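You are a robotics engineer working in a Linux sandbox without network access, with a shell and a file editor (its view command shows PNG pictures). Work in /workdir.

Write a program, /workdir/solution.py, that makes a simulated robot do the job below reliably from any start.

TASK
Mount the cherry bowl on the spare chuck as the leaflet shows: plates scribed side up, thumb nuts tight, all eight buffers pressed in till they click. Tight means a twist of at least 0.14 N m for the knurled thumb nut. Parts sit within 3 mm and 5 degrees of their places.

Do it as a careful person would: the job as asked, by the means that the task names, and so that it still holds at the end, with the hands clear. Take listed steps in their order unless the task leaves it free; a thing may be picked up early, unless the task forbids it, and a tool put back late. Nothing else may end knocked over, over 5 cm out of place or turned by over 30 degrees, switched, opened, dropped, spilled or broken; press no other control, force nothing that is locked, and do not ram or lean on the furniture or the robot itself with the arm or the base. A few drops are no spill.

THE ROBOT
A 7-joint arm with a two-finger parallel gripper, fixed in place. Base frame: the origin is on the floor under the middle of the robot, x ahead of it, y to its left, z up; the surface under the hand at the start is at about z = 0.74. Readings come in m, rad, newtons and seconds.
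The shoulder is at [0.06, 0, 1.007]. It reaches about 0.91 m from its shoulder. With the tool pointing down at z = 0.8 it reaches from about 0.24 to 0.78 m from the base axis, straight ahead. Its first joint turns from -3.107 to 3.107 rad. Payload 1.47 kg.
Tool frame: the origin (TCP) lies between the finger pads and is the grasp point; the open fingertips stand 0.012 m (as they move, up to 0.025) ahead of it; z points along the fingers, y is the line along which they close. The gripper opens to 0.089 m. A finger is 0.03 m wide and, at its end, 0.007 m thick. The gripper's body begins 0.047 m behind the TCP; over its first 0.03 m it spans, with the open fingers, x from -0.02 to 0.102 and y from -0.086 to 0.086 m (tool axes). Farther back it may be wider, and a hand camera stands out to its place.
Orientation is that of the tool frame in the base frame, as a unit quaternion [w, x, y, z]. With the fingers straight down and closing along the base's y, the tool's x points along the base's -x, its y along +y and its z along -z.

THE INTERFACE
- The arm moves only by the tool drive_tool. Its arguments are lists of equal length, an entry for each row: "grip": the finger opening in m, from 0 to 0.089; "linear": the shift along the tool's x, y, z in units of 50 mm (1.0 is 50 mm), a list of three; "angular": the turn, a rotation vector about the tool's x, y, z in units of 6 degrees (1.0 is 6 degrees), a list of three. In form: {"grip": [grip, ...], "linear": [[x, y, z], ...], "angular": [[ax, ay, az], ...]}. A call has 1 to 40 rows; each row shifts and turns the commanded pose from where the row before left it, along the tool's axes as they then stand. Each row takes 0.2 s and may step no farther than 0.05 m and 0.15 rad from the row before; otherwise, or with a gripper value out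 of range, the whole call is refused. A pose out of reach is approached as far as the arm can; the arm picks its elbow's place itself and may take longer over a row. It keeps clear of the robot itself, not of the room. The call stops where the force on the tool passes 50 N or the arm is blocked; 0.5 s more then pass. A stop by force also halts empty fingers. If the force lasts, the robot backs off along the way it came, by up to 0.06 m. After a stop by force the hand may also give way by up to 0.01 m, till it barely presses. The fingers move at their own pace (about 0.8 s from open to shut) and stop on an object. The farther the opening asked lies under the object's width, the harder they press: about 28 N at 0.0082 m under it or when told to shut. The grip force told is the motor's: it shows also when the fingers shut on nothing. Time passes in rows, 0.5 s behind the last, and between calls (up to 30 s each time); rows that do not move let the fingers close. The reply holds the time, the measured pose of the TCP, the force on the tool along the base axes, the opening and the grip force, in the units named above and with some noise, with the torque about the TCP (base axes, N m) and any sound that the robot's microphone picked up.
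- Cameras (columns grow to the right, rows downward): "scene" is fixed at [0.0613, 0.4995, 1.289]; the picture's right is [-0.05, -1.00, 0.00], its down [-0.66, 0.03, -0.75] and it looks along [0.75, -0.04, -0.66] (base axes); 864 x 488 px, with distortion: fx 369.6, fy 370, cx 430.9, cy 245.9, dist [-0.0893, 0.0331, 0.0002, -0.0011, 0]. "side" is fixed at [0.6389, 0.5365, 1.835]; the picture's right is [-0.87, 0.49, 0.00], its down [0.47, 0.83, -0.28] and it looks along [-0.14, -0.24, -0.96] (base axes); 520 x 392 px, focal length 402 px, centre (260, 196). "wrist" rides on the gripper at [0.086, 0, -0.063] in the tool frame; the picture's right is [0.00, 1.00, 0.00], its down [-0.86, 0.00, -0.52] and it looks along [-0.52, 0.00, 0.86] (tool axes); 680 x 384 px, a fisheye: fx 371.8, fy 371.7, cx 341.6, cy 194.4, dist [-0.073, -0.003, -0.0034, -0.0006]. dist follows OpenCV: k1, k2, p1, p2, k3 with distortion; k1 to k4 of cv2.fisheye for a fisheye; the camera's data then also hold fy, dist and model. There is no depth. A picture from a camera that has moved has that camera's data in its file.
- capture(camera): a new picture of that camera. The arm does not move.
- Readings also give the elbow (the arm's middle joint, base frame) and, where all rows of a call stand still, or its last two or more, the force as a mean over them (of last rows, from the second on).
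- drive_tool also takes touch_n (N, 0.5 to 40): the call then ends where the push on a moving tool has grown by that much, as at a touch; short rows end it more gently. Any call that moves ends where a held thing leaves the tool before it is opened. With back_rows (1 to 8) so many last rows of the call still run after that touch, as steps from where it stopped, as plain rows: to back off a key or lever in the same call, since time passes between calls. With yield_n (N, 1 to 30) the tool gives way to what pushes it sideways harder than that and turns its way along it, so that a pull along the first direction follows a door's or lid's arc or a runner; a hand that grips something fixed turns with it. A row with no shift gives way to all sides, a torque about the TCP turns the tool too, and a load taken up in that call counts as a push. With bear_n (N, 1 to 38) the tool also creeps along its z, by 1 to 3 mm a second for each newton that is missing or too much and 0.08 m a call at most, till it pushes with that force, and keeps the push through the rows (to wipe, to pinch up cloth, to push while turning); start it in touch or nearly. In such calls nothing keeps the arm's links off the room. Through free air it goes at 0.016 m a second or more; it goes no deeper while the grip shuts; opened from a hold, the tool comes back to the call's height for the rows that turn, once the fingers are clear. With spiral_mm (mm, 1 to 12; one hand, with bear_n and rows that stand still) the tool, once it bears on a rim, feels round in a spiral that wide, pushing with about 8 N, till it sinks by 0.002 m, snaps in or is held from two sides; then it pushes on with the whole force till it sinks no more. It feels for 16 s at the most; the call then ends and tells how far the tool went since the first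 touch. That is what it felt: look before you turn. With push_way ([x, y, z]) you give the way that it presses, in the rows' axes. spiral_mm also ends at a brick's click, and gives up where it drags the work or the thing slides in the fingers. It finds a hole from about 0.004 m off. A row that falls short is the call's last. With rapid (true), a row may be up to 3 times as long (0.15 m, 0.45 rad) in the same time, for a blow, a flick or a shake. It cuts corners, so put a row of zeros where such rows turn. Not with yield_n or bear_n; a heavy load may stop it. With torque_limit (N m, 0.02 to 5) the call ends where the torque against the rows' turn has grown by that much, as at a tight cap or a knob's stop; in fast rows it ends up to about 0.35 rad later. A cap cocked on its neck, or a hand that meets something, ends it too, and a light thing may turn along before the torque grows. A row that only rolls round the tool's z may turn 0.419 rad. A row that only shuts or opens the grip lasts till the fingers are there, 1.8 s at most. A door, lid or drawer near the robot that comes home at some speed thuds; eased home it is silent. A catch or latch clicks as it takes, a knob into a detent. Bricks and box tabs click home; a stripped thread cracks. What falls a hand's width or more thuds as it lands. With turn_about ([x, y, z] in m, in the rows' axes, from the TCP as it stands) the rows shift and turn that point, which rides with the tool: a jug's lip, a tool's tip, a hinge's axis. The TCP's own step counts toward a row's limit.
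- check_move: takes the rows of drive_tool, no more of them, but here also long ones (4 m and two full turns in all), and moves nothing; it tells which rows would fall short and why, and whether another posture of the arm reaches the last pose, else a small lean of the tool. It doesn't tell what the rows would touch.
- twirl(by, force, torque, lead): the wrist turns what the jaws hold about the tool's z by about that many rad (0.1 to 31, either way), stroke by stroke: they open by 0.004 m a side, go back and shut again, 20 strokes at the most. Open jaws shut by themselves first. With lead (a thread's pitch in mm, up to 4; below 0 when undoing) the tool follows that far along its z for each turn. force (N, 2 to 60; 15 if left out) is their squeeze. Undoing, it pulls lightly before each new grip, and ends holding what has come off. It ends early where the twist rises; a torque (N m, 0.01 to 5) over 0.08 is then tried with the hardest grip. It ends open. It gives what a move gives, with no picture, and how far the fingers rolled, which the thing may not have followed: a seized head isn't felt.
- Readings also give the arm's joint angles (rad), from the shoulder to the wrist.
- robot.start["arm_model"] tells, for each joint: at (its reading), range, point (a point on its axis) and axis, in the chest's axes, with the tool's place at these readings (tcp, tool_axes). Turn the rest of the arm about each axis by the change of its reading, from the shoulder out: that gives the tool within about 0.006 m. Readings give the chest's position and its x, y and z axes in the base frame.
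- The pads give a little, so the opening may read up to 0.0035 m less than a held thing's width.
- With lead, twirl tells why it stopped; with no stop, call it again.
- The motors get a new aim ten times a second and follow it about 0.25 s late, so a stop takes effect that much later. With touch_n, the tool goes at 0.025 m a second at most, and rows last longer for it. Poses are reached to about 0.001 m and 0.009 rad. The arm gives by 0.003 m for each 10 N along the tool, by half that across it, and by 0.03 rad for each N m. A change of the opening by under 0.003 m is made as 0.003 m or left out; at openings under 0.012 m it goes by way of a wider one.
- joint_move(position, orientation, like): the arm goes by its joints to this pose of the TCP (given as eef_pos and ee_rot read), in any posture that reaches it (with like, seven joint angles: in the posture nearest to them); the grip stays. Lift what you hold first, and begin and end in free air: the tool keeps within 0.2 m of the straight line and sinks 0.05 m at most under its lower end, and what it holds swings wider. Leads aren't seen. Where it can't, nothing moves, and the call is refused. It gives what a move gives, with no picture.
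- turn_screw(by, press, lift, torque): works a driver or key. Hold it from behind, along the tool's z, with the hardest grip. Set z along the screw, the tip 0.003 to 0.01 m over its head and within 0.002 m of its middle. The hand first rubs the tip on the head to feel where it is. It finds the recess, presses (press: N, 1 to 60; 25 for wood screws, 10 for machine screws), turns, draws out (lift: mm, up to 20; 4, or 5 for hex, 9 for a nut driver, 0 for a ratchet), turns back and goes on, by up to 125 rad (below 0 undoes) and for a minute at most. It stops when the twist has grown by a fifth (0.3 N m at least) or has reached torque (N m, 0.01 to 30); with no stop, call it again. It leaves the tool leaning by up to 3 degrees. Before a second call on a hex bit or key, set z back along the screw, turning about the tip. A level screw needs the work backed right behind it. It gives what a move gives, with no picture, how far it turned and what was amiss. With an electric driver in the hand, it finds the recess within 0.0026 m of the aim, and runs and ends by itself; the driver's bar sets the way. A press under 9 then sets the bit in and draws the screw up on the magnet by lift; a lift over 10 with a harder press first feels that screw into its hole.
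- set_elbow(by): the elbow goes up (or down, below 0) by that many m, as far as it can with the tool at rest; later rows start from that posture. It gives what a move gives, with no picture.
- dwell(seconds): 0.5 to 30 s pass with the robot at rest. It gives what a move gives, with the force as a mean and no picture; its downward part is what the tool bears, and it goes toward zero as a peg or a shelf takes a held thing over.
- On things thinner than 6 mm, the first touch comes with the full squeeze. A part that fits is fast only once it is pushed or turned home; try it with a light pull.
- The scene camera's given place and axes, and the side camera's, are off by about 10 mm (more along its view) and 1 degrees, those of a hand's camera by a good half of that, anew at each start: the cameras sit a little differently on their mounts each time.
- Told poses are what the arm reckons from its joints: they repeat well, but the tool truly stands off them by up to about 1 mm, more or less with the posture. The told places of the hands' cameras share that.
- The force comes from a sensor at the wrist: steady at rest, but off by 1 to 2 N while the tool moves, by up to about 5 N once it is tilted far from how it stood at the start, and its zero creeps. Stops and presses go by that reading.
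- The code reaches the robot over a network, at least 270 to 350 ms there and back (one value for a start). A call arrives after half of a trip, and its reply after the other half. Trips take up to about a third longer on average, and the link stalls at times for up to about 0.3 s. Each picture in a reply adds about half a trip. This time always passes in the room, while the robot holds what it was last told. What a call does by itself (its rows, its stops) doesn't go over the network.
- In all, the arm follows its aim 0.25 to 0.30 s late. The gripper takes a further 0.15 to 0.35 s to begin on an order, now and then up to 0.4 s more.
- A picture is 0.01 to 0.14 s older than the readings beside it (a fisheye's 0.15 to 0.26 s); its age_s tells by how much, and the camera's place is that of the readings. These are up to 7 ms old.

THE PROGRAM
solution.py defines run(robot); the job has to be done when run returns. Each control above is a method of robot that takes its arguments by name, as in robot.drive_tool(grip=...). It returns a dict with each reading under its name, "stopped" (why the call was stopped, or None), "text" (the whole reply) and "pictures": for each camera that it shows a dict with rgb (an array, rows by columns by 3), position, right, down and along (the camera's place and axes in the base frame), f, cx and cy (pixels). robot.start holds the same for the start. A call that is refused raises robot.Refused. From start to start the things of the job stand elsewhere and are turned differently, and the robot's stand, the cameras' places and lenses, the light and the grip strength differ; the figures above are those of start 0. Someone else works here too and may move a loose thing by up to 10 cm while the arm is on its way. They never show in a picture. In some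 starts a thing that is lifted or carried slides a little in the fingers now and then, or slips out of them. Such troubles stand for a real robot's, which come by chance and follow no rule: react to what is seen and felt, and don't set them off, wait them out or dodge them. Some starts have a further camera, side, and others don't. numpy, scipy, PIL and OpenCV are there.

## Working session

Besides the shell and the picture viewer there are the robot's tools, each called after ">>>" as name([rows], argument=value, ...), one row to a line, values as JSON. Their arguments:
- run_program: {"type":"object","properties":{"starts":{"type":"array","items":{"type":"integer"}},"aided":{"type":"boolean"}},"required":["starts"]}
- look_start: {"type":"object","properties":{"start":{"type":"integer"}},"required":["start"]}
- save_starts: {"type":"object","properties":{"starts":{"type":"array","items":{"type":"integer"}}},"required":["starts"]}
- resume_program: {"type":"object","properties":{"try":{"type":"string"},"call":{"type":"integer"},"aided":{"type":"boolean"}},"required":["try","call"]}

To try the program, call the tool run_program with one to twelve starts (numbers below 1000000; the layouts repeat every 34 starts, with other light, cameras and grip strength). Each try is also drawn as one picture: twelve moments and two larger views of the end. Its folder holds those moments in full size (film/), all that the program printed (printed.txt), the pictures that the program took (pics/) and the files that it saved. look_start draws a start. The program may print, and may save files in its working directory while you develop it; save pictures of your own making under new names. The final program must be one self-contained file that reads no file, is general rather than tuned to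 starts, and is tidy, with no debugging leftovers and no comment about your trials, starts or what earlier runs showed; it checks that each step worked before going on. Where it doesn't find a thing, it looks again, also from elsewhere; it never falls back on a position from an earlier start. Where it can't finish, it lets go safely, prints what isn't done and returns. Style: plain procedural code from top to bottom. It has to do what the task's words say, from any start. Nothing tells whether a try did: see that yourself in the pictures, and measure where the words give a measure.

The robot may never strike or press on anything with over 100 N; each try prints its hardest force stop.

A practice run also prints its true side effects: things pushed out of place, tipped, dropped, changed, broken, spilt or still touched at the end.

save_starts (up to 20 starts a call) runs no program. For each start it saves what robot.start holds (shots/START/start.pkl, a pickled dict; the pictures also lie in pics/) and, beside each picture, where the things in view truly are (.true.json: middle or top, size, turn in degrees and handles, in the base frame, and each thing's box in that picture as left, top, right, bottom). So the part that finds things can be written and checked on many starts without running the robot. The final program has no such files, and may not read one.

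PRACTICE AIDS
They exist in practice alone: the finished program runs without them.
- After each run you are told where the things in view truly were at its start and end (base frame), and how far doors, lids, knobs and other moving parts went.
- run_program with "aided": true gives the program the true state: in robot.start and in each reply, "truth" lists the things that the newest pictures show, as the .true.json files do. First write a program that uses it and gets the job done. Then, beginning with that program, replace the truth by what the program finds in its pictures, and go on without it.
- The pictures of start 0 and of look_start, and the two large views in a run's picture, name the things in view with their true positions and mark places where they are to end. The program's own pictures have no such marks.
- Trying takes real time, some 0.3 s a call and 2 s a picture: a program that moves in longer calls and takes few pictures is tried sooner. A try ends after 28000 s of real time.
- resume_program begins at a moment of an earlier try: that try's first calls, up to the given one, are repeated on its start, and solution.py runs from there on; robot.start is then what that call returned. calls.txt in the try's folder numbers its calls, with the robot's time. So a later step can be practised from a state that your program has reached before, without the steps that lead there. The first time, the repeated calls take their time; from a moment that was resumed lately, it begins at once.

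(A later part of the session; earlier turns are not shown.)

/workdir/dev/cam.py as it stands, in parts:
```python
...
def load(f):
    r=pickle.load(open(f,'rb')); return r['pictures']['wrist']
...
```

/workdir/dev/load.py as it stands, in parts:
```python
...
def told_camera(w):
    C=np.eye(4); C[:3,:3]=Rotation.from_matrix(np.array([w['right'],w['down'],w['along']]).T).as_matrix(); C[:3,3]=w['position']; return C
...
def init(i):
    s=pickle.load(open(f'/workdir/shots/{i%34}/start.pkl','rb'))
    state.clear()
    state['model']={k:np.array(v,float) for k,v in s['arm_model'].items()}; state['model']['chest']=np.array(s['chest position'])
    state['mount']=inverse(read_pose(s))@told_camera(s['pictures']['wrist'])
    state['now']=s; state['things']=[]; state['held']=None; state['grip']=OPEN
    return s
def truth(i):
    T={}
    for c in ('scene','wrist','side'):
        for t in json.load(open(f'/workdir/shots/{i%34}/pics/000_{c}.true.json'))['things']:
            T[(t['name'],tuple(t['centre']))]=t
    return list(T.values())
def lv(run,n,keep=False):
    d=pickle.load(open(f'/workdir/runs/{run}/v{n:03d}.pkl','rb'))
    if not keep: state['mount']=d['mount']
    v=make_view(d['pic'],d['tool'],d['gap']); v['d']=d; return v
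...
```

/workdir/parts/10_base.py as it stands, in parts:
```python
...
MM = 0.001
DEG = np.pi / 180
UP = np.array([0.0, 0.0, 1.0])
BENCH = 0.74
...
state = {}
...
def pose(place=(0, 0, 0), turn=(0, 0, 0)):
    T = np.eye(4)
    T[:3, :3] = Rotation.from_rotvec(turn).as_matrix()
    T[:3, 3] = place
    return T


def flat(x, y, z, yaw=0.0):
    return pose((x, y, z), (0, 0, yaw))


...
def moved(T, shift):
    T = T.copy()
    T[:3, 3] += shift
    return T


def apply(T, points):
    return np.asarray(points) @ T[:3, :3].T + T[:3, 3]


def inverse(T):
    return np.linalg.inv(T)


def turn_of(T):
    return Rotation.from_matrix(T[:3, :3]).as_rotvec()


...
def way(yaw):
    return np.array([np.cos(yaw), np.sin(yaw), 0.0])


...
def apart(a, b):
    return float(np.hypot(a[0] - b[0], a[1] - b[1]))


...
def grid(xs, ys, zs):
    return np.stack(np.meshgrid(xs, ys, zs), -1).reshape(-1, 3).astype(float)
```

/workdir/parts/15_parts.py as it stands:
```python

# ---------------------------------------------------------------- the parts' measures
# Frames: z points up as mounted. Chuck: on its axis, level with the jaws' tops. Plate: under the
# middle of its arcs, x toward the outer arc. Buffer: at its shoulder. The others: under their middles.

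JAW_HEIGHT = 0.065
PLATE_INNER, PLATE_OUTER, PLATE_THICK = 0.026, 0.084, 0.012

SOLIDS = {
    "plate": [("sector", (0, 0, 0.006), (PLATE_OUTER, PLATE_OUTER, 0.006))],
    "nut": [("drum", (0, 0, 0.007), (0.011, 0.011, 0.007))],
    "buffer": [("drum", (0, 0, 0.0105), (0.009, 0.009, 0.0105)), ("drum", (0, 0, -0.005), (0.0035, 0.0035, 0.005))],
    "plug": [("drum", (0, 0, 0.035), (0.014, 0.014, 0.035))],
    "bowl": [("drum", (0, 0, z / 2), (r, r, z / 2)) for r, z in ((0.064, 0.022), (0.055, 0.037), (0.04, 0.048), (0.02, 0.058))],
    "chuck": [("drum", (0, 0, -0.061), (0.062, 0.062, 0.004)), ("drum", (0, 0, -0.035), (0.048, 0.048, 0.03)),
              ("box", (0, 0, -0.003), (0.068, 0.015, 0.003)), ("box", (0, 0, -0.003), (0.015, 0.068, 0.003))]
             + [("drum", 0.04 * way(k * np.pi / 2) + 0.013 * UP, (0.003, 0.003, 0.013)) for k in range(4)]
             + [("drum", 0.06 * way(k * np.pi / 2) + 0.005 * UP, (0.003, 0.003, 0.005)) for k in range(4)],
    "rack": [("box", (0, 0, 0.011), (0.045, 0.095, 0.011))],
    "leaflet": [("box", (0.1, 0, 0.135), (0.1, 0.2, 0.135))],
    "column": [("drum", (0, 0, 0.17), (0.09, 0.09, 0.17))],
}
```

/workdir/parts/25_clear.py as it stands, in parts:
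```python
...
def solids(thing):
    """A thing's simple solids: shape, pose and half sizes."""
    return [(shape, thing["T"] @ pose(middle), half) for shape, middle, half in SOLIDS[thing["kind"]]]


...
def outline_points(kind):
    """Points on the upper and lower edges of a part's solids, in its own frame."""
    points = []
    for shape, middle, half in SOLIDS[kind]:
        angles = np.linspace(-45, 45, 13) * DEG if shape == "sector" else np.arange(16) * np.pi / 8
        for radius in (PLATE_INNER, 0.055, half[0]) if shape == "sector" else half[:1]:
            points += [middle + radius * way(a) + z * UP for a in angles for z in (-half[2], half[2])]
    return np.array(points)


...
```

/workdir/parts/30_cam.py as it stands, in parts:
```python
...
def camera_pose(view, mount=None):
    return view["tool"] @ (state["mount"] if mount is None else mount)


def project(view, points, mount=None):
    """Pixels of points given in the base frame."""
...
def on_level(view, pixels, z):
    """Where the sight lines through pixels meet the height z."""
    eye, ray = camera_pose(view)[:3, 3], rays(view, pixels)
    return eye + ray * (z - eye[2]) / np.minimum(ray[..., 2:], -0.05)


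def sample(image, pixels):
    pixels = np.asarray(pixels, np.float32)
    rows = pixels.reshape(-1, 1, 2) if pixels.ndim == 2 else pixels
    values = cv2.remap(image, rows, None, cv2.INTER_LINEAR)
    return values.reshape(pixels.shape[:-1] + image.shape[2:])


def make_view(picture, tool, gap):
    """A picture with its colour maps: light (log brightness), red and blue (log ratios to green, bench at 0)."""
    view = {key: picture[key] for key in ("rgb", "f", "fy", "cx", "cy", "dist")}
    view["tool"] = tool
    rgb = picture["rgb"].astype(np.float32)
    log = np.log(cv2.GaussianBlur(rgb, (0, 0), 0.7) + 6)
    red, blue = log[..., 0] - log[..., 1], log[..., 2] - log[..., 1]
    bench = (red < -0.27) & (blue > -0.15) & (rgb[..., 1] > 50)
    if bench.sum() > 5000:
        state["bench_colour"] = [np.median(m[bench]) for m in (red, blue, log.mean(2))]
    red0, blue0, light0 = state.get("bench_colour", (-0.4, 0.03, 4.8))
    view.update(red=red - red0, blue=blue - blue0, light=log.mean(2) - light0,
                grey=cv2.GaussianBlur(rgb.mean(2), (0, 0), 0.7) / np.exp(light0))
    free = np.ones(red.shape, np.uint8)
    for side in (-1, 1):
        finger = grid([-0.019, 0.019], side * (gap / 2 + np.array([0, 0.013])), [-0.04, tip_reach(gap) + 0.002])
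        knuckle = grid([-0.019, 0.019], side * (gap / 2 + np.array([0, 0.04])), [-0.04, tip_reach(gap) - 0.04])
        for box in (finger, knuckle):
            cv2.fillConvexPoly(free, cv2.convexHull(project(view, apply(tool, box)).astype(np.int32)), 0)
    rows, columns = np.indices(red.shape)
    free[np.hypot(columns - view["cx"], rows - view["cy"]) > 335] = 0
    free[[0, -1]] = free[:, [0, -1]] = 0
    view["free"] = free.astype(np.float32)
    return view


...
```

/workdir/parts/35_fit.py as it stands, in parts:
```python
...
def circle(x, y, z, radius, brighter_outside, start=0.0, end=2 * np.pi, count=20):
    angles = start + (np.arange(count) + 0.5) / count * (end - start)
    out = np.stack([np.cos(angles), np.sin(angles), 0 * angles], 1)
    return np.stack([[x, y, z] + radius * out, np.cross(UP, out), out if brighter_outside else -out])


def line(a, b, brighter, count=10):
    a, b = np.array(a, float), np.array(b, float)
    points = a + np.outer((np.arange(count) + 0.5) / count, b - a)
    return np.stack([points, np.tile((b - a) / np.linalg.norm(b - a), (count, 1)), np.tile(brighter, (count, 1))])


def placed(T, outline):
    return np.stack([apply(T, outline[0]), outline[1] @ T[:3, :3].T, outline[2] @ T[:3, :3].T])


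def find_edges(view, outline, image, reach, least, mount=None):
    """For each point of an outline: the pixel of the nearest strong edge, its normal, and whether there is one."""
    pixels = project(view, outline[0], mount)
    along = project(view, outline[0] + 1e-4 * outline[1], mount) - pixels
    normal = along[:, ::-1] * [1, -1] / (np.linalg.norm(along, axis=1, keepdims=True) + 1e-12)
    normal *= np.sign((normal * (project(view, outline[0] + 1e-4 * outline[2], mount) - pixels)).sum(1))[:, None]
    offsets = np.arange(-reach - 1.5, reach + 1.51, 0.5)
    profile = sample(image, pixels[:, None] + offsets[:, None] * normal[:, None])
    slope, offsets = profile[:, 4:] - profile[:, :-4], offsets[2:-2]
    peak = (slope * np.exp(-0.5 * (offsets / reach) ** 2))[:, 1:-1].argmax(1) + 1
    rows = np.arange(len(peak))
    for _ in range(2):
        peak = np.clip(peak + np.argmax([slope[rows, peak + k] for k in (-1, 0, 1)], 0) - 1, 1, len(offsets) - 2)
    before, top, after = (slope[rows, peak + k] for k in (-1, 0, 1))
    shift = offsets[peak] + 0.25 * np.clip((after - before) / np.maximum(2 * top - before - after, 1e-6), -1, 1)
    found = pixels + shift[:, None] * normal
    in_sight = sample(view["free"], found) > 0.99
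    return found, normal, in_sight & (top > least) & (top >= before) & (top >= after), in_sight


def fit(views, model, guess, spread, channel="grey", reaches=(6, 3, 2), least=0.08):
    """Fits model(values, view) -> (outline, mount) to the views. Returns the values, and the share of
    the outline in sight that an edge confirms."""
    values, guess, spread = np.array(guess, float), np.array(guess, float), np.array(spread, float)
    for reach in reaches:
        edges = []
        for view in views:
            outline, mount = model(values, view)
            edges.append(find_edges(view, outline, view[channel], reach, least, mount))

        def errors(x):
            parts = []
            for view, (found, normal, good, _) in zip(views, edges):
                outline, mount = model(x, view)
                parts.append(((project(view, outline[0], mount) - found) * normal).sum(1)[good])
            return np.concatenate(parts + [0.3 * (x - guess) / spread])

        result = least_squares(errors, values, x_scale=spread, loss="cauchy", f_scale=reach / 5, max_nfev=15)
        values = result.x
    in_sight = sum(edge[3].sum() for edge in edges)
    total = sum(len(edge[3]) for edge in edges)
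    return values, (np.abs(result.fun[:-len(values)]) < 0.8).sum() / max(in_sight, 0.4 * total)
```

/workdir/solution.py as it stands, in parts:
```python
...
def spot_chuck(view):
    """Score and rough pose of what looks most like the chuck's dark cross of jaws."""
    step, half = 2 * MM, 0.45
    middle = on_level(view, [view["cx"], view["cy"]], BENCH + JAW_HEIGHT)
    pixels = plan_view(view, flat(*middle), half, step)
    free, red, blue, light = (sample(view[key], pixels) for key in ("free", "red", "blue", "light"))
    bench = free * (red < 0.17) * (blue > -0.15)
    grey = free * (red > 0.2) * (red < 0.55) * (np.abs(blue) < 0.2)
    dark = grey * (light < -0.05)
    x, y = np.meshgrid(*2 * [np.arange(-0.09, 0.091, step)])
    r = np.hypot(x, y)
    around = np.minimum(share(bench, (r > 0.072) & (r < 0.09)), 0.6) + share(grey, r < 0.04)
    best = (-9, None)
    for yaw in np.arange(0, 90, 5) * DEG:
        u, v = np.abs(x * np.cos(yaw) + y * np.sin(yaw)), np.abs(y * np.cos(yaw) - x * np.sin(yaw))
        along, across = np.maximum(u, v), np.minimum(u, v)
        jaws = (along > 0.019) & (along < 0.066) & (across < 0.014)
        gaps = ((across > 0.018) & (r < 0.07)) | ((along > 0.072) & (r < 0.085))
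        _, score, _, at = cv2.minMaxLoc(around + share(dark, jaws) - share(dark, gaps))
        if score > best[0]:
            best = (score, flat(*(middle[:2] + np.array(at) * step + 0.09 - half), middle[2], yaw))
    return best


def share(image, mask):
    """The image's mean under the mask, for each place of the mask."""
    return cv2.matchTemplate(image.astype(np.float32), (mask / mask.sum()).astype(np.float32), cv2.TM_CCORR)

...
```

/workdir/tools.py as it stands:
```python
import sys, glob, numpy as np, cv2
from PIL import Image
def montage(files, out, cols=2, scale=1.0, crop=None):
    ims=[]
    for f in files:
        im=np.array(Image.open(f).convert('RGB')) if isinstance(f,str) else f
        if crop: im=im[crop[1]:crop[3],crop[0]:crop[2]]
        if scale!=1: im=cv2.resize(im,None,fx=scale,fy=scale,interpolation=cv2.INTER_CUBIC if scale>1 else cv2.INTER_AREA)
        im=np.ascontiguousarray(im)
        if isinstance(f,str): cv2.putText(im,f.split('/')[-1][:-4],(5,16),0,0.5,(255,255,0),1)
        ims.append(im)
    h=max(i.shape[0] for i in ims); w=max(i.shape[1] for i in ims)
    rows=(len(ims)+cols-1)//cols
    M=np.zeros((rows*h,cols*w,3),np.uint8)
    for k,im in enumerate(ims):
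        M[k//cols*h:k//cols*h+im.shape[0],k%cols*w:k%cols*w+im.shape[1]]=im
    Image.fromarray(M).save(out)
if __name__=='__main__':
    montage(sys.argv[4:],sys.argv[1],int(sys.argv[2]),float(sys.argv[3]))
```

View /workdir/tmp/m.png

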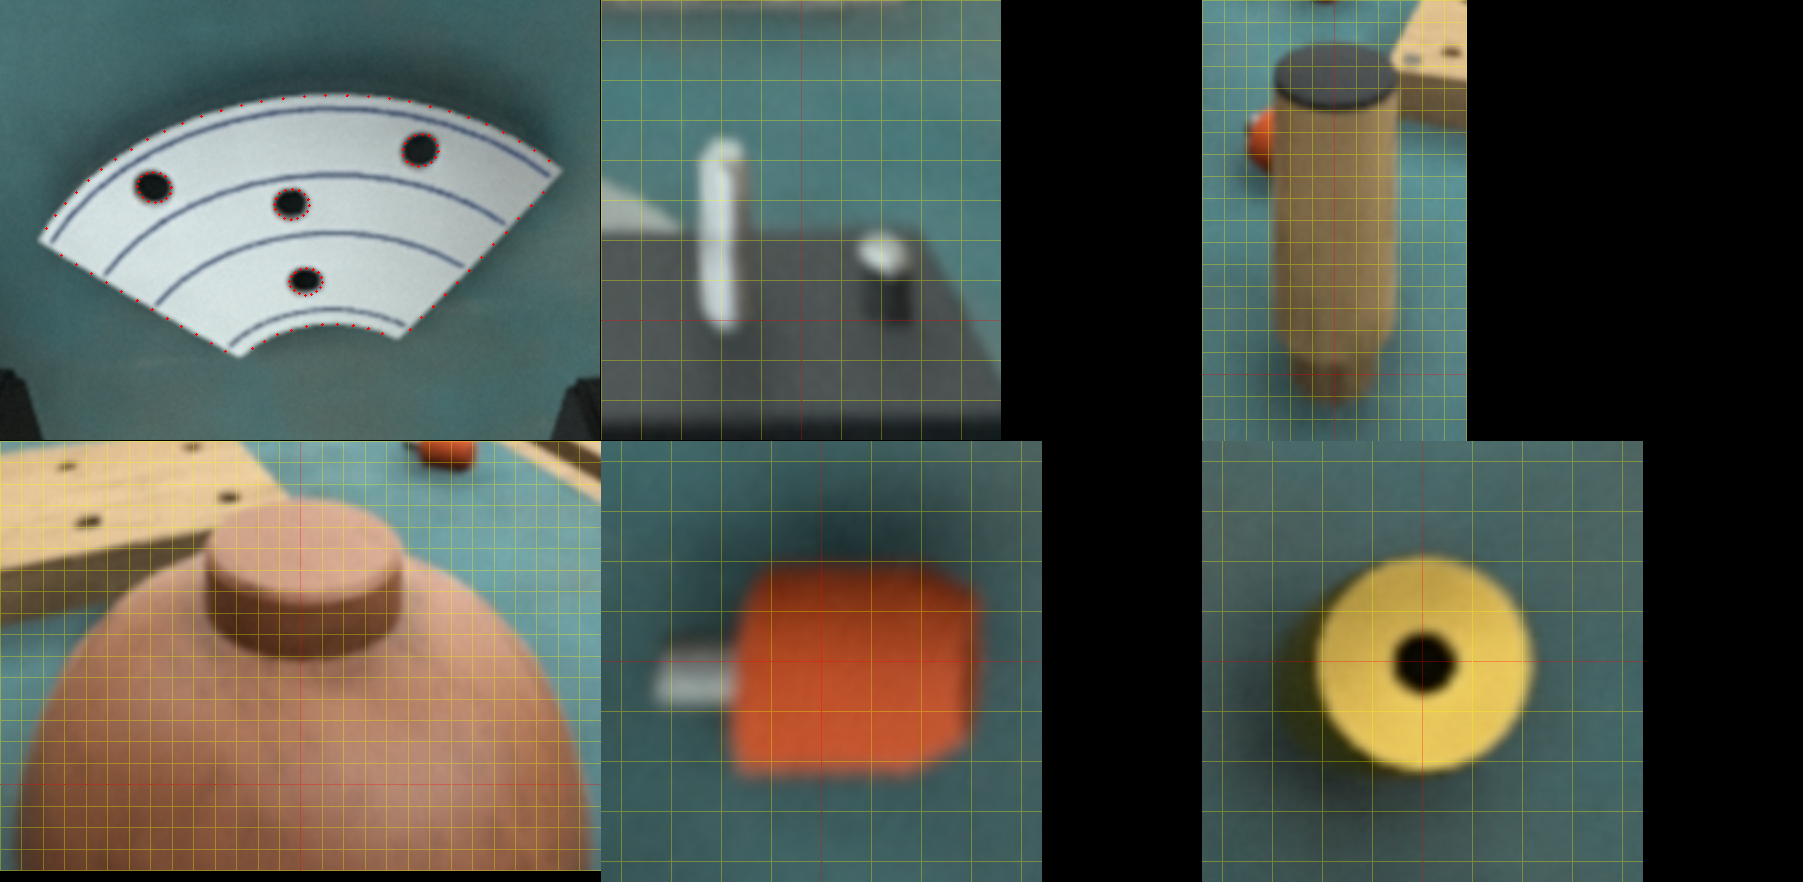

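```bash
cd /workdir; python3 - <<'EOF'
exec(open('/workdir/dev/load.py').read())
s=init(9); w=s['pictures']['scene']; C=told_camera(w)
K=np.array([[w['f'],0,w['cx']],[0,w['fy'],w['cy']],[0,0,1]])
px=np.array([[465,191],[659,211],[489,19],[788,39]],float)
pr=lambda P: cv2.projectPoints(apply(inverse(C),P),np.zeros(3),np.zeros(3),K,w['dist'])[0].reshape(-1,2)
def f(x):
    return (pr(apply(flat(x[0],x[1],0.74,x[2]),[[0,x[3],0],[0,-x[3],0],[x[4],x[3],x[5]],[x[4],-x[3],x[5]]]))-px).ravel()
r=least_squares(f,[0.6,0.55,0.8,0.19,0.1,0.23]); print(r.x,r.fun)
# bowl profile from b1
EOF
python3 - <<'EOF'
import re
p='/workdir/parts/15_parts.py'
open(p,'w').write('''

# ---------------------------------------------------------------- the parts' measures
# Frames, z up as mounted. Chuck: on its axis, level with the jaws' tops. Plate: under the middle of
# its arcs, x toward the outer arc. Buffer: at its shoulder. Leaflet: at its foot, x toward its back.
# The others: under their middles.

JAW_HEIGHT = 0.065
PLATE_INNER, PLATE_OUTER, PLATE_THICK = 0.028, 0.084, 0.012
STUD_RADIUS, DOWEL_RADIUS, BUFFER_RADIUS = 0.04, 0.06, 0.074
STUD_HEIGHT, PIN_LENGTH, SPIGOT_LENGTH = 0.021, 0.009, 0.01
LEAFLET_LEAN = 25 * DEG
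COUNTS = {"plate": 4, "nut": 4, "buffer": 8, "plug": 1, "bowl": 1}

# Radius and height of the rings that make up each round part's outside.
PROFILES = {
    "nut": [(0.011, 0), (0.011, 0.014)],
    "buffer": [(0.009, 0), (0.009, 0.017), (0.0065, 0.022)],
    "plug": [(0.014, 0.012), (0.014, 0.07)],
    "bowl": [(0.064 * np.cos(a), 0.049 * np.sin(a)) for a in np.arange(0, 71, 10) * DEG],
}


def drum(radius, low, high, at=(0, 0)):
    return "drum", pose((at[0], at[1], (low + high) / 2)), (radius, radius, (high - low) / 2)


SOLIDS = {
    "plate": [("sector", *drum(PLATE_OUTER, 0, PLATE_THICK)[1:])],
    "nut": [drum(0.011, 0, 0.014)],
    "buffer": [drum(0.009, 0, 0.022), drum(0.003, -PIN_LENGTH, 0)],
    "plug": [drum(0.014, 0.01, 0.07), drum(0.01, 0, 0.01)],
    "bowl": [drum(0.064, 0, 0.022), drum(0.057, 0, 0.033), drum(0.047, 0, 0.042), drum(0.034, 0, 0.046),
             drum(0.022, 0, 0.058)],
    "chuck": [drum(0.06, -0.065, -0.057), drum(0.048, -0.065, -0.006),
              ("box", pose((0, 0, -0.003)), (0.07, 0.016, 0.003)), ("box", pose((0, 0, -0.003)), (0.016, 0.07, 0.003))]
             + [drum(0.003, 0, STUD_HEIGHT, STUD_RADIUS * way(k * np.pi / 2)) for k in range(4)],
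    "rack": [("box", pose((0, 0, 0.009)), (0.044, 0.094, 0.009))],
    "leaflet": [("box", pose(turn=(0, LEAFLET_LEAN, 0)) @ pose((0.08, 0, 0.135)), (0.082, 0.2, 0.135)),
                ("box", pose((0.11, 0, 0.05)), (0.06, 0.2, 0.05))],
    "column": [drum(0.09, 0, 0.34)],
}
''')
p='/workdir/parts/25_clear.py'
s=open(p).read()
s=s.replace('thing["T"] @ pose(middle), half) for shape, middle, half in','thing["T"] @ T, half) for shape, T, half in')
s=s.replace('for shape, middle, half in SOLIDS[kind]:','for shape, T, half in SOLIDS[kind]:').replace('[middle + radius * way(a)','[T[:3, 3] + radius * way(a)')
open(p,'w').write(s)
p='/workdir/parts/30_cam.py'
s=open(p).read()
a=s.index('    view.update(red='); b=s.index('    free = np.ones')
s=s[:a]+'''    r, g, b = cv2.split(cv2.GaussianBlur(rgb, (0, 0), 0.7) / np.float32(np.exp(light0)))
    view.update(red=red - red0, blue=blue - blue0, light=log.mean(2) - light0, r=r, g=g, warm=r - g,
                yellow=(r + g) / 2 - b)
'''+s[b:]
s=s.replace('''"""A picture with its colour maps: light (log brightness), red and blue (log ratios to green, bench at 0)."""''','''"""A picture with its maps. For telling colours apart: light (log brightness), red and blue (log ratios
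    to green), all 0 on the bench. For finding edges: r, g, warm, yellow. Free: where no finger is."""''')
open(p,'w').write(s)
p='/workdir/parts/35_fit.py'
s=open(p).read()
s=s.replace('channel="grey", reaches','channel, reaches')
s=s.replace('''def find_edges(''','''def silhouette(view, T, profile, count=48):
    """The outline, in its own frame, of a round part as the camera sees it; brighter inside."""
    points = np.array([r * way(a) + z * UP for r, z in profile for a in np.arange(48) * np.pi / 24])
    sight = apply(T, points) - camera_pose(view)[:3, 3]
    across = np.linalg.svd(sight.mean(0)[None])[2]
    image = sight @ across[1:].T / np.abs(sight @ across[:1].T)
    order = cv2.convexHull((1000 * image).astype(np.float32), returnPoints=False)[:, 0]
    order = np.append(order, order[0])
    length = np.append(0, np.cumsum(np.linalg.norm(np.diff(image[order], axis=0), axis=1)))
    spaced = np.stack([np.interp(np.arange(count) / count * length[-1], length, c) for c in points[order].T], 1)
    along = np.roll(spaced, -1, 0) - np.roll(spaced, 1, 0)
    inward = spaced.mean(0) - spaced
    return np.stack([spaced] + [v / np.linalg.norm(v, axis=1, keepdims=True) for v in (along, inward)])


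def chuck_outline(view, T):
    """The jaws against what lies under them: lower edges on the sides that face the camera, else upper ones."""
    edges = []
    for k in range(4):
        jaw = flat(0, 0, 0, k * np.pi / 2)
        eye = apply(inverse(T @ jaw), camera_pose(view)[:3, 3])
        for a, b, out, count in (((0.07, -0.014), (0.07, 0.014), (1, 0, 0), 8),
                                 ((0.018, -0.013), (0.018, 0.013), (-1, 0, 0), 6),
                                 ((0.022, 0.016), (0.068, 0.016), (0, 1, 0), 12),
                                 ((0.022, -0.016), (0.068, -0.016), (0, -1, 0), 12)):
            z = -0.0063 if np.dot(eye[:2] - a, out[:2]) > 0 else 0
            edges.append(placed(jaw, line((*a, z), (*b, z), out, count)))
    return np.concatenate(edges, 1)


def plate_holes():
    """The holes' middles on a plate's top: for the stud, the dowel and the two buffers."""
    return np.array([STUD_RADIUS * way(0), DOWEL_RADIUS * way(0), BUFFER_RADIUS * way(22.5 * DEG),
                     BUFFER_RADIUS * way(-22.5 * DEG)]) + PLATE_THICK * UP


def plate_outline():
    edges = [circle(0, 0, PLATE_THICK, PLATE_OUTER + 0.0002, False, -43 * DEG, 43 * DEG, 24),
             circle(0, 0, PLATE_THICK, PLATE_INNER - 0.0002, True, -38 * DEG, 38 * DEG, 8)]
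    for side in (-45 * DEG, 45 * DEG):
        start = 0.0005 * way(-side) + PLATE_THICK * UP
        edges.append(line(start + 0.03 * way(side), start + 0.08 * way(side), way(-side)))
    return np.concatenate(edges + [circle(*hole, 0.0037, True, count=16) for hole in plate_holes()], 1)


def part_outline(kind, view, T):
    """A part's outline in its own frame, and the map that shows it best."""
    if kind == "plate":
        return plate_outline(), "r"
    if kind == "nut":
        return np.concatenate([circle(0, 0, 0.014, 0.0109, False, count=24), circle(0, 0, 0.014, 0.0032, True)], 1), "yellow"
    return silhouette(view, T, PROFILES[kind]), "red" if kind == "plug" else "warm"


def find_edges(''')
s+='''

def fit_part(view, kind, T, spread, reaches=(6, 3, 2)):
    """Refines a part's pose. Spread: how far it may be off along and about the axes of a frame, by default
    the base's; the part turns about its own origin."""
    def shifted(x):
        return moved(pose(turn=x[3:]) @ moved(T, -T[:3, 3]), T[:3, 3] + x[:3])

    outline, channel = part_outline(kind, view, T)
    x, score = fit([view], lambda x, _: (placed(shifted(x), outline), None), np.zeros(6), spread, channel, reaches)
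    return shifted(x), score
'''
open(p,'w').write(s)
EOF
cat > parts/50_find.py <<'EOF'


# ---------------------------------------------------------------- finding things in a picture

def colours(view, pixels=None):
    """Masks of the colours that tell the things apart, of the whole picture or at the given pixels."""
    free, red, blue, light = (view[key] if pixels is None else sample(view[key], pixels)
                              for key in ("free", "red", "blue", "light"))
    grey = (red > 0.2) & (red < 0.55) & (np.abs(blue) < 0.2)
    masks = {"bench": (red < 0.17) & (blue > -0.15), "grey": grey, "dark": grey & (light < -0.05),
             "pale": grey & (light > -0.2), "orange": red > 0.95, "brass": (blue < -0.55) & (red < 0.85),
             "cherry": (red > 0.66) & (red < 0.98) & (blue < -0.15) & (blue > -0.52),
             "wood": (red > 0.4) & (red < 0.72) & (blue < -0.22) & (blue > -0.6), "seen": free > 0.99}
    return {name: (mask & masks["seen"]).astype(np.float32) for name, mask in masks.items()}


def share(image, mask):
    """The image's mean under the mask, for each place of the mask."""
    return cv2.filter2D(image, -1, (mask / mask.sum()).astype(np.float32), borderType=cv2.BORDER_CONSTANT)


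def patch(half, step, yaw=0.0):
    """Coordinates, along and across yaw, of the cells of a square mask."""
    x, y = np.meshgrid(*2 * [np.arange(-round(half / step), round(half / step) + 1) * step])
    return x * np.cos(yaw) + y * np.sin(yaw), y * np.cos(yaw) - x * np.sin(yaw)


def level_map(view, height, step, half=0.4):
    """The picture's colours laid out on a level above the bench, and the place of each cell."""
    middle = on_level(view, [view["cx"], view["cy"]], BENCH + height)
    x, y = patch(half, step)
    places = middle + np.stack([x, y, 0 * x], -1)
    return colours(view, project(view, places)), places


def peaks(scores, yaws, places, least, spacing, most):
    """The best (score, pose) pairs from one score map for each yaw."""
    best, which, found = np.max(scores, 0), np.argmax(scores, 0), []
    while len(found) < most and best.max() > least:
        at = np.unravel_index(best.argmax(), best.shape)
        found.append((best[at], flat(*places[at], yaws[which[at]])))
        best[np.linalg.norm(places - places[at], axis=2) < spacing] = -9
    return found


def spot_chuck(view):
    """Score and rough pose of what looks most like the chuck's dark cross of jaws."""
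    maps, places = level_map(view, JAW_HEIGHT, 2 * MM)
    r = np.hypot(*patch(0.09, 2 * MM))
    around = np.minimum(share(maps["bench"], (r > 0.072) & (r < 0.09)), 0.6) + share(maps["grey"], r < 0.04)
    yaws, scores = np.arange(0, 90, 5) * DEG, []
    for yaw in yaws:
        across, along = np.sort(np.abs(patch(0.09, 2 * MM, yaw)), 0)
        jaws = (along > 0.019) & (along < 0.066) & (across < 0.014)
        gaps = ((across > 0.018) & (r < 0.07)) | ((along > 0.072) & (r < 0.085))
        scores.append(around + share(maps["dark"], jaws) - share(maps["dark"], gaps))
    return peaks(scores, yaws, places, -9, 0.1, 1)[0]


def guess_plates(view):
    maps, places = level_map(view, PLATE_THICK, 2.5 * MM)
    yaws, scores = np.arange(0, 360, 8) * DEG, []
    for yaw in yaws:
        x, y = patch(0.072, 2.5 * MM, yaw)
        r = np.hypot(x + 0.055, y)
        outside = np.max([r - PLATE_OUTER, PLATE_INNER - r, (np.abs(y) - x - 0.055) / np.sqrt(2)], 0)
        scores.append(share(maps["pale"], outside < 0) - share(maps["pale"], (outside > 0.002) & (outside < 0.012)))
    return [T @ pose((-0.055, 0, -PLATE_THICK)) for _, T in peaks(scores, yaws, places, 0.42, 0.04, 8)]


def guess_round(view, colour, height, radius, least, most):
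    """Discs of one colour, on a level above the bench, with little of that colour round them."""
    maps, places = level_map(view, height, radius / 9)
    r = np.hypot(*patch(1.5 * radius, radius / 9)) / radius
    score = share(maps[colour], r < 0.9) - 0.7 * share(maps[colour], (r > 1.15) & (r < 1.5))
    return [moved(T, -height * UP) for _, T in peaks([score], [0], places, least, 1.6 * radius, most)]


def lying(place, yaw):
    """Pose of a buffer on its side, with its rubber's middle over place and its top toward yaw."""
    return flat(place[0], place[1], BENCH + 0.009, yaw) @ pose((-0.011, 0, 0), (0, np.pi / 2, 0))


def guess_buffers(view):
    """Orange patches, each explained by the lying buffer whose rubber and pin cover it best."""
    masks = colours(view)
    orange = masks["orange"].copy()
    steel = masks["seen"] - np.maximum(masks["bench"], masks["orange"]) - masks["wood"] / 2
    rubber = np.array([r * way(a) + z * UP for r, z in PROFILES["buffer"] for a in np.arange(12) * np.pi / 6])
    pin = grid([-0.002, 0.002], [-0.002, 0.002], [-0.0085, -0.001])
    found = []
    for guess in guess_round(view, "orange", 0.009, 0.0105, 0.3, 14):
        middle = project(view, guess[:3, 3] + 0.009 * UP)
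        size = int(0.036 * view["f"] / np.linalg.norm(guess[:3, 3] - camera_pose(view)[:3, 3]))
        corner = np.round(middle) - size
        window = [cv2.getRectSubPix(m, (2 * size + 1,) * 2, np.round(middle).tolist()) for m in (orange, steel)]
        best = (0.35, None)
        for yaw in np.arange(0, 360, 10) * DEG:
            T = lying(guess[:3, 3], yaw)
            body, tip = (covered(project(view, apply(T, points)) - corner, window[0].shape) for points in (rubber, pin))
            rim = cv2.dilate(body, np.ones((size // 12 * 2 + 3,) * 2)) - body
            bare = tip * (1 - body)
            score = share(window[0], body) - 0.6 * share(window[0], rim)
            if bare.any():
                score += 0.3 * bare.sum() / tip.sum() * (share(window[1], bare) - 0.4)
            score[np.hypot(*patch(size, 1)) > size / 4.5] = 0
            _, top, _, at = cv2.minMaxLoc(score)
            if top > best[0]:
                best = (top, lying(on_level(view, middle + at - size, BENCH + 0.009), yaw))
        if best[1] is not None:
            found.append(best[1])
            orange *= 1 - covered(project(view, apply(best[1], rubber)), orange.shape)
    return found


def covered(pixels, shape):
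    """Mask of the pixels' convex hull."""
    return cv2.fillConvexPoly(np.zeros(shape, np.float32), cv2.convexHull(np.int32(np.round(pixels * 16))), 1, shift=4)


def guesses(view, kind):
    if kind == "plate":
        return guess_plates(view)
    if kind == "buffer":
        return guess_buffers(view)
    return guess_round(view, *{"nut": ("brass", 0.013, 0.011, 0.35, 8), "plug": ("dark", 0.07, 0.014, 0.6, 4),
                               "bowl": ("cherry", 0.015, 0.062, 0.5, 2)}[kind])


def middle_of(thing):
    return apply(thing["T"], {"plate": (0.055, 0, 0.006), "nut": (0, 0, 0.007), "buffer": (0, 0, 0.011),
                              "plug": (0, 0, 0.055), "bowl": (0, 0, 0.05)}[thing["kind"]])
EOF
cat > dev/t5.py <<'EOF'
exec(open('/workdir/dev/load.py').read())
import time
CH=pickle.load(open('dev/chucks.pkl','rb'))
def true_T(t):
    k=t['name'].split()[-1]; c=t['centre']; y=t['yaw']*DEG
    if k=='plate': return flat(c[0],c[1],BENCH,y)@pose((-0.0522,0,0))
    if k=='buffer': return lying(np.array(c)+0.0045*way(y),y)
    return flat(c[0],c[1],BENCH,0)
if __name__=='__main__':
  for run in sys.argv[1:]:
    i=int(run.split('start')[1]); init(i); B=CH[i]
    TT=[dict(kind=t['name'].split()[-1],T=true_T(t)) for t in truth(i)]
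    for n in range(1,7):
        v=lv(run,n); state['mount']=pickle.load(open(f'runs/{run}/mount.pkl','rb')); v=lv(run,n,True)
        t0=time.time(); out=[]
        for k in COUNTS:
            for G in guesses(v,k):
                T,sc=fit_part(v,k,G,[0.004,0.004,1e-5,1e-4,1e-4,0.1 if k in('plate','buffer') else 1e-4],(4,2.5,2))
                m=middle_of(dict(kind=k,T=T)); b=apply(inverse(B),m)
                if abs(b[1])>0.56 or abs(b[0]-0.03)>0.3: continue
                d,tt=min(((apart(m,middle_of(t)),t) for t in TT if t['kind']==k),key=lambda a:a[0])
                ang=np.linalg.norm(turn_of(inverse(T)@tt['T']))/DEG
                px=project(v,m).round().astype(int).tolist()
                out.append('%s %.2f '%(k,sc)+('%.1f/%.0f'%(d*1000,ang) if d<0.02 else 'X%s%s'%(b[:2].round(2).tolist(),px)))
        print(run,n,'%.1fs'%(time.time()-t0),' | '.join(out))
EOF
python3 dev/t5.py 006_start0 006_start8 006_start30
```

```text
[0.6152 0.5653 0.8634 0.2172 0.1585 0.2546] [-0.3511 -0.616  -0.0281  0.5901  0.2287  0.7201 -0.0416 -0.5848]
006_start0 1 1.0s plate 0.84 0.3/1 | plate 0.84 2.6/0 | plate 0.18 17.1/42 | plate 0.06 X[-0.26, 0.02][76, 292] | nut 0.77 0.7/0 | nut 0.75 0.8/0 | nut 0.52 0.4/0 | plug 0.04 X[-0.24, 0.22][143, 182] | plug 0.05 X[-0.23, 0.42][313, 21]
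006_start0 2 1.0s plate 0.96 2.9/1 | plate 0.89 1.4/1 | plate 0.70 1.2/1 | plate 0.11 X[-0.25, 0.32][55, 281] | plate 0.12 X[-0.25, 0.56][34, 107] | plate 0.11 X[-0.25, 0.36][48, 250] | nut 0.75 2.3/0 | plug 0.02 X[-0.19, 0.5][38, 121]
006_start0 3 1.5s plate 0.71 0.8/0 | plate 0.19 X[0.24, 0.11][591, 42] | plate 0.18 X[0.22, -0.21][627, 292] | plate 0.18 X[0.22, -0.27][628, 327] | plate 0.16 X[0.22, -0.18][628, 269] | buffer 0.94 2.0/2 | buffer 0.75 0.3/1 | buffer 0.94 1.4/1 | buffer 0.29 6.8/42 | plug 0.78 1.1/0 | plug 0.00 X[0.02, -0.01][499, 164] | plug 0.12 X[-0.25, -0.12][229, 366] | plug 0.00 X[0.19, -0.11][634, 223]
006_start0 4 1.3s plate 0.86 2.1/0 | plate 0.74 2.1/1 | plate 0.95 3.7/1 | plate 0.09 X[0.0, -0.0][248, 294] | plate 0.18 X[0.24, 0.11][338, 35] | plate 0.11 X[-0.25, 0.2][41, 290] | plate 0.15 X[0.22, -0.08][467, 188] | nut 0.73 4.2/0 | nut 0.91 3.5/0 | nut 0.89 3.6/0 | nut 0.74 1.9/0 | buffer 0.75 0.4/0 | buffer 0.96 0.5/1 | plug 0.00 X[-0.25, 0.08][68, 369] | plug 0.15 X[-0.0, -0.06][278, 355] | plug 0.02 X[-0.18, 0.23][22, 245] | plug 0.00 X[0.0, -0.03][260, 332]
006_start0 5 1.4s plate 0.04 X[-0.27, -0.35][264, 348] | buffer 0.94 2.2/2 | buffer 0.81 X[0.18, -0.36][559, 53] | buffer 0.83 4.4/179 | buffer 0.81 4.8/179 | buffer 0.92 X[0.25, -0.36][584, 29] | plug 0.58 2.1/0 | plug 0.06 X[-0.24, -0.38][296, 370] | plug 0.07 X[-0.23, 0.08][52, 48] | bowl 0.48 1.5/0
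006_start0 6 2.1s plate 0.13 X[-0.25, -0.41][575, 310] | plate 0.09 X[0.24, -0.28][227, 141] | plate 0.14 X[0.29, 0.06][83, 284] | buffer 0.96 X[0.25, -0.36][285, 65] | buffer 0.77 X[0.18, -0.36][342, 126] | buffer 0.94 2.1/1 | buffer 0.81 1.4/1 | buffer 0.83 1.6/6 | buffer 0.85 4.0/11 | buffer 1.00 3.4/1 | plug 0.12 X[-0.23, -0.43][595, 320] | plug 0.12 X[-0.16, -0.47][608, 281] | plug 0.00 X[0.05, -0.09][265, 369] | plug 0.00 X[-0.19, -0.4][571, 322] | bowl 0.82 2.0/0
006_start8 1 0.9s plate 1.00 2.3/1 | plate 0.98 4.5/1 | nut 0.95 2.1/0 | nut 0.93 2.2/0 | nut 0.98 0.9/0 | plug 0.05 X[-0.23, 0.45][228, 21]
006_start8 2 1.0s plate 0.96 1.6/1 | plate 0.00 X[-0.26, 0.46][26, 260] | plate 0.27 X[0.31, 0.01][595, 345] | nut 0.91 4.5/0 | nut 0.95 3.1/0 | nut 0.84 3.8/0 | plug 0.02 X[-0.17, 0.5][20, 202] | plug 0.00 X[-0.17, 0.32][87, 352]
006_start8 3 1.8s plate 0.92 4.2/0 | plate 0.95 1.9/1 | plate 0.16 X[0.21, -0.17][594, 38] | plate 0.25 X[0.19, -0.14][571, 27] | plate 0.16 X[0.02, 0.02][388, 57] | plate 0.08 X[-0.25, -0.07][330, 365] | plate 0.16 X[0.02, -0.03][436, 83] | plate 0.10 X[0.06, 0.01][419, 31] | nut 0.86 2.4/0 | nut 0.40 17.7/0 | buffer 0.94 4.2/85 | buffer 0.81 3.3/0 | buffer 0.81 X[-0.03, -0.19][543, 219] | buffer 0.73 X[0.04, -0.11][513, 113] | buffer 0.79 9.6/91 | buffer 0.92 6.6/1 | plug 0.00 X[0.03, -0.0][428, 43] | plug 0.12 X[0.01, 0.05][352, 34] | plug 0.10 X[0.0, -0.06][470, 111] | plug 0.02 X[-0.22, -0.07][342, 361] | bowl 0.50 2.2/0
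006_start8 4 1.8s plate 1.00 2.5/1 | plate 0.91 6.1/1 | plate 1.00 7.8/0 | plate 0.13 X[-0.02, -0.04][337, 356] | plate 0.17 X[0.2, -0.09][459, 139] | plate 0.19 X[0.29, -0.01][389, 32] | plate 0.19 X[0.25, 0.25][137, 29] | nut 0.95 7.4/0 | nut 1.00 6.7/0 | buffer 0.96 5.1/3 | buffer 0.75 X[0.04, -0.11][428, 319] | buffer 0.94 7.0/91 | buffer 0.75 6.8/89 | buffer 0.21 X[0.26, -0.1][481, 84] | plug 0.00 X[0.01, -0.04][342, 352] | plug 0.17 X[0.01, 0.05][238, 329] | plug 0.06 X[0.02, 0.03][266, 329] | plug 0.00 X[0.04, -0.01][313, 312]
006_start8 5 1.8s plate 0.37 X[-0.04, 0.11][18, 225] | plate 0.15 X[0.18, -0.07][89, 17] | nut 0.98 7.4/0 | buffer 0.69 1.9/1 | buffer 0.77 3.8/91 | buffer 0.81 3.7/0 | buffer 0.90 X[0.04, -0.11][116, 108] | buffer 0.77 X[-0.04, -0.19][194, 150] | buffer 0.81 3.1/0 | buffer 0.85 9.4/90 | plug 0.60 0.9/0 | plug 0.02 X[0.16, -0.08][75, 14] | plug 0.06 X[0.06, -0.01][34, 116] | plug 0.17 X[-0.05, -0.01][44, 218] | bowl 1.00 3.8/0
006_start8 6 1.5s plate 0.95 8.3/2 | plate 0.18 X[0.2, 0.09][26, 223] | plate 0.11 X[0.22, -0.18][190, 134] | plate 0.16 X[0.2, 0.04][48, 213] | plate 0.13 X[0.28, 0.09][19, 161] | buffer 0.97 5.0/2 | buffer 0.73 1.8/1 | buffer 0.96 1.0/91 | plug 0.08 X[0.19, -0.09][91, 192] | plug 0.24 X[0.06, -0.01][81, 335]
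006_start30 1 1.0s plate 0.97 0.4/0 | nut 0.75 1.0/0 | nut 0.64 0.4/0 | nut 0.86 0.9/0 | nut 0.65 0.8/0 | plug 0.04 X[-0.22, 0.25][173, 164] | plug 0.05 X[-0.23, 0.41][311, 19] | plug 0.00 X[-0.26, 0.18][111, 192]
006_start30 2 1.0s plate 0.97 1.4/0 | plate 0.11 X[0.32, 0.08][593, 298] | plate 0.00 X[-0.27, 0.41][48, 287] | plate 0.04 X[-0.25, 0.48][35, 240] | plate 0.09 X[0.32, 0.19][569, 217] | nut 0.59 1.1/0 | plug 0.12 X[-0.22, 0.4][44, 296] | plug 0.02 X[-0.18, 0.55][20, 161] | plug 0.02 X[-0.18, 0.5][29, 192]
006_start30 3 1.8s plate 0.80 1.9/0 | plate 0.87 0.8/1 | plate 0.19 X[0.2, -0.18][595, 44] | plate 0.21 X[0.2, -0.14][575, 31] | plate 0.12 X[0.02, -0.04][449, 88] | plate 0.05 X[-0.24, -0.11][369, 364] | nut 0.91 1.5/0 | nut 0.86 2.5/0 | buffer 0.96 1.7/2 | buffer 0.81 1.7/0 | buffer 0.81 X[-0.05, -0.12][484, 204] | buffer 0.90 0.9/0 | buffer 0.93 3.2/1 | buffer 0.92 5.1/179 | plug 0.83 0.6/0 | plug 0.00 X[0.04, 0.0][429, 35] | plug 0.15 X[0.01, 0.06][358, 25] | plug 0.19 X[0.01, -0.05][474, 93] | bowl 0.71 3.0/0
006_start30 4 1.6s plate 0.94 2.6/1 | plate 0.86 1.1/0 | plate 0.97 1.5/0 | plate 0.20 X[0.2, 0.18][220, 34] | plate 0.22 X[0.02, 0.0][280, 292] | plate 0.16 X[0.21, -0.1][475, 168] | nut 0.66 0.9/0 | nut 0.98 2.3/0 | nut 0.66 2.2/0 | buffer 0.77 0.2/1 | buffer 0.90 1.8/1 | buffer 0.75 0.7/0 | buffer 0.58 4.9/91 | plug 0.00 X[-0.01, 0.0][255, 339] | plug 0.00 X[0.02, -0.03][301, 330] | plug 0.00 X[0.02, 0.03][237, 293] | plug 0.00 X[0.05, 0.0][286, 282]
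006_start30 5 1.5s plate 0.92 0.6/1 | plate 0.00 X[-0.27, -0.4][437, 352] | plate 0.00 X[-0.27, -0.35][393, 353] | buffer 0.94 1.9/0 | buffer 0.75 X[-0.16, -0.28][322, 251] | buffer 0.75 1.2/0 | buffer 0.94 X[-0.05, -0.12][160, 132] | buffer 0.96 2.0/1 | plug 0.85 3.6/0 | plug 0.05 X[-0.23, -0.56][596, 309] | plug 0.12 X[0.08, 0.0][74, 24] | plug 0.04 X[-0.22, -0.07][102, 306] | bowl 0.46 0.7/0
006_start30 6 1.3s plate 0.97 2.0/1 | plate 0.10 X[0.2, 0.13][25, 138] | plate 0.12 X[0.28, -0.17][213, 36] | plate 0.15 X[0.21, 0.05][57, 126] | plate 0.18 X[0.22, -0.19][221, 88] | plate 0.14 X[0.33, 0.02][86, 32] | plate 0.15 X[0.21, -0.07][124, 114] | buffer 0.92 1.9/1 | buffer 1.00 3.0/0 | buffer 1.00 1.6/0 | plug 0.00 X[0.31, 0.02][61, 32] | plug 0.08 X[0.2, -0.08][107, 116] | plug 0.08 X[0.01, -0.06][95, 310] | plug 0.10 X[0.03, 0.05][34, 279] | bowl 0.81 1.5/0
```

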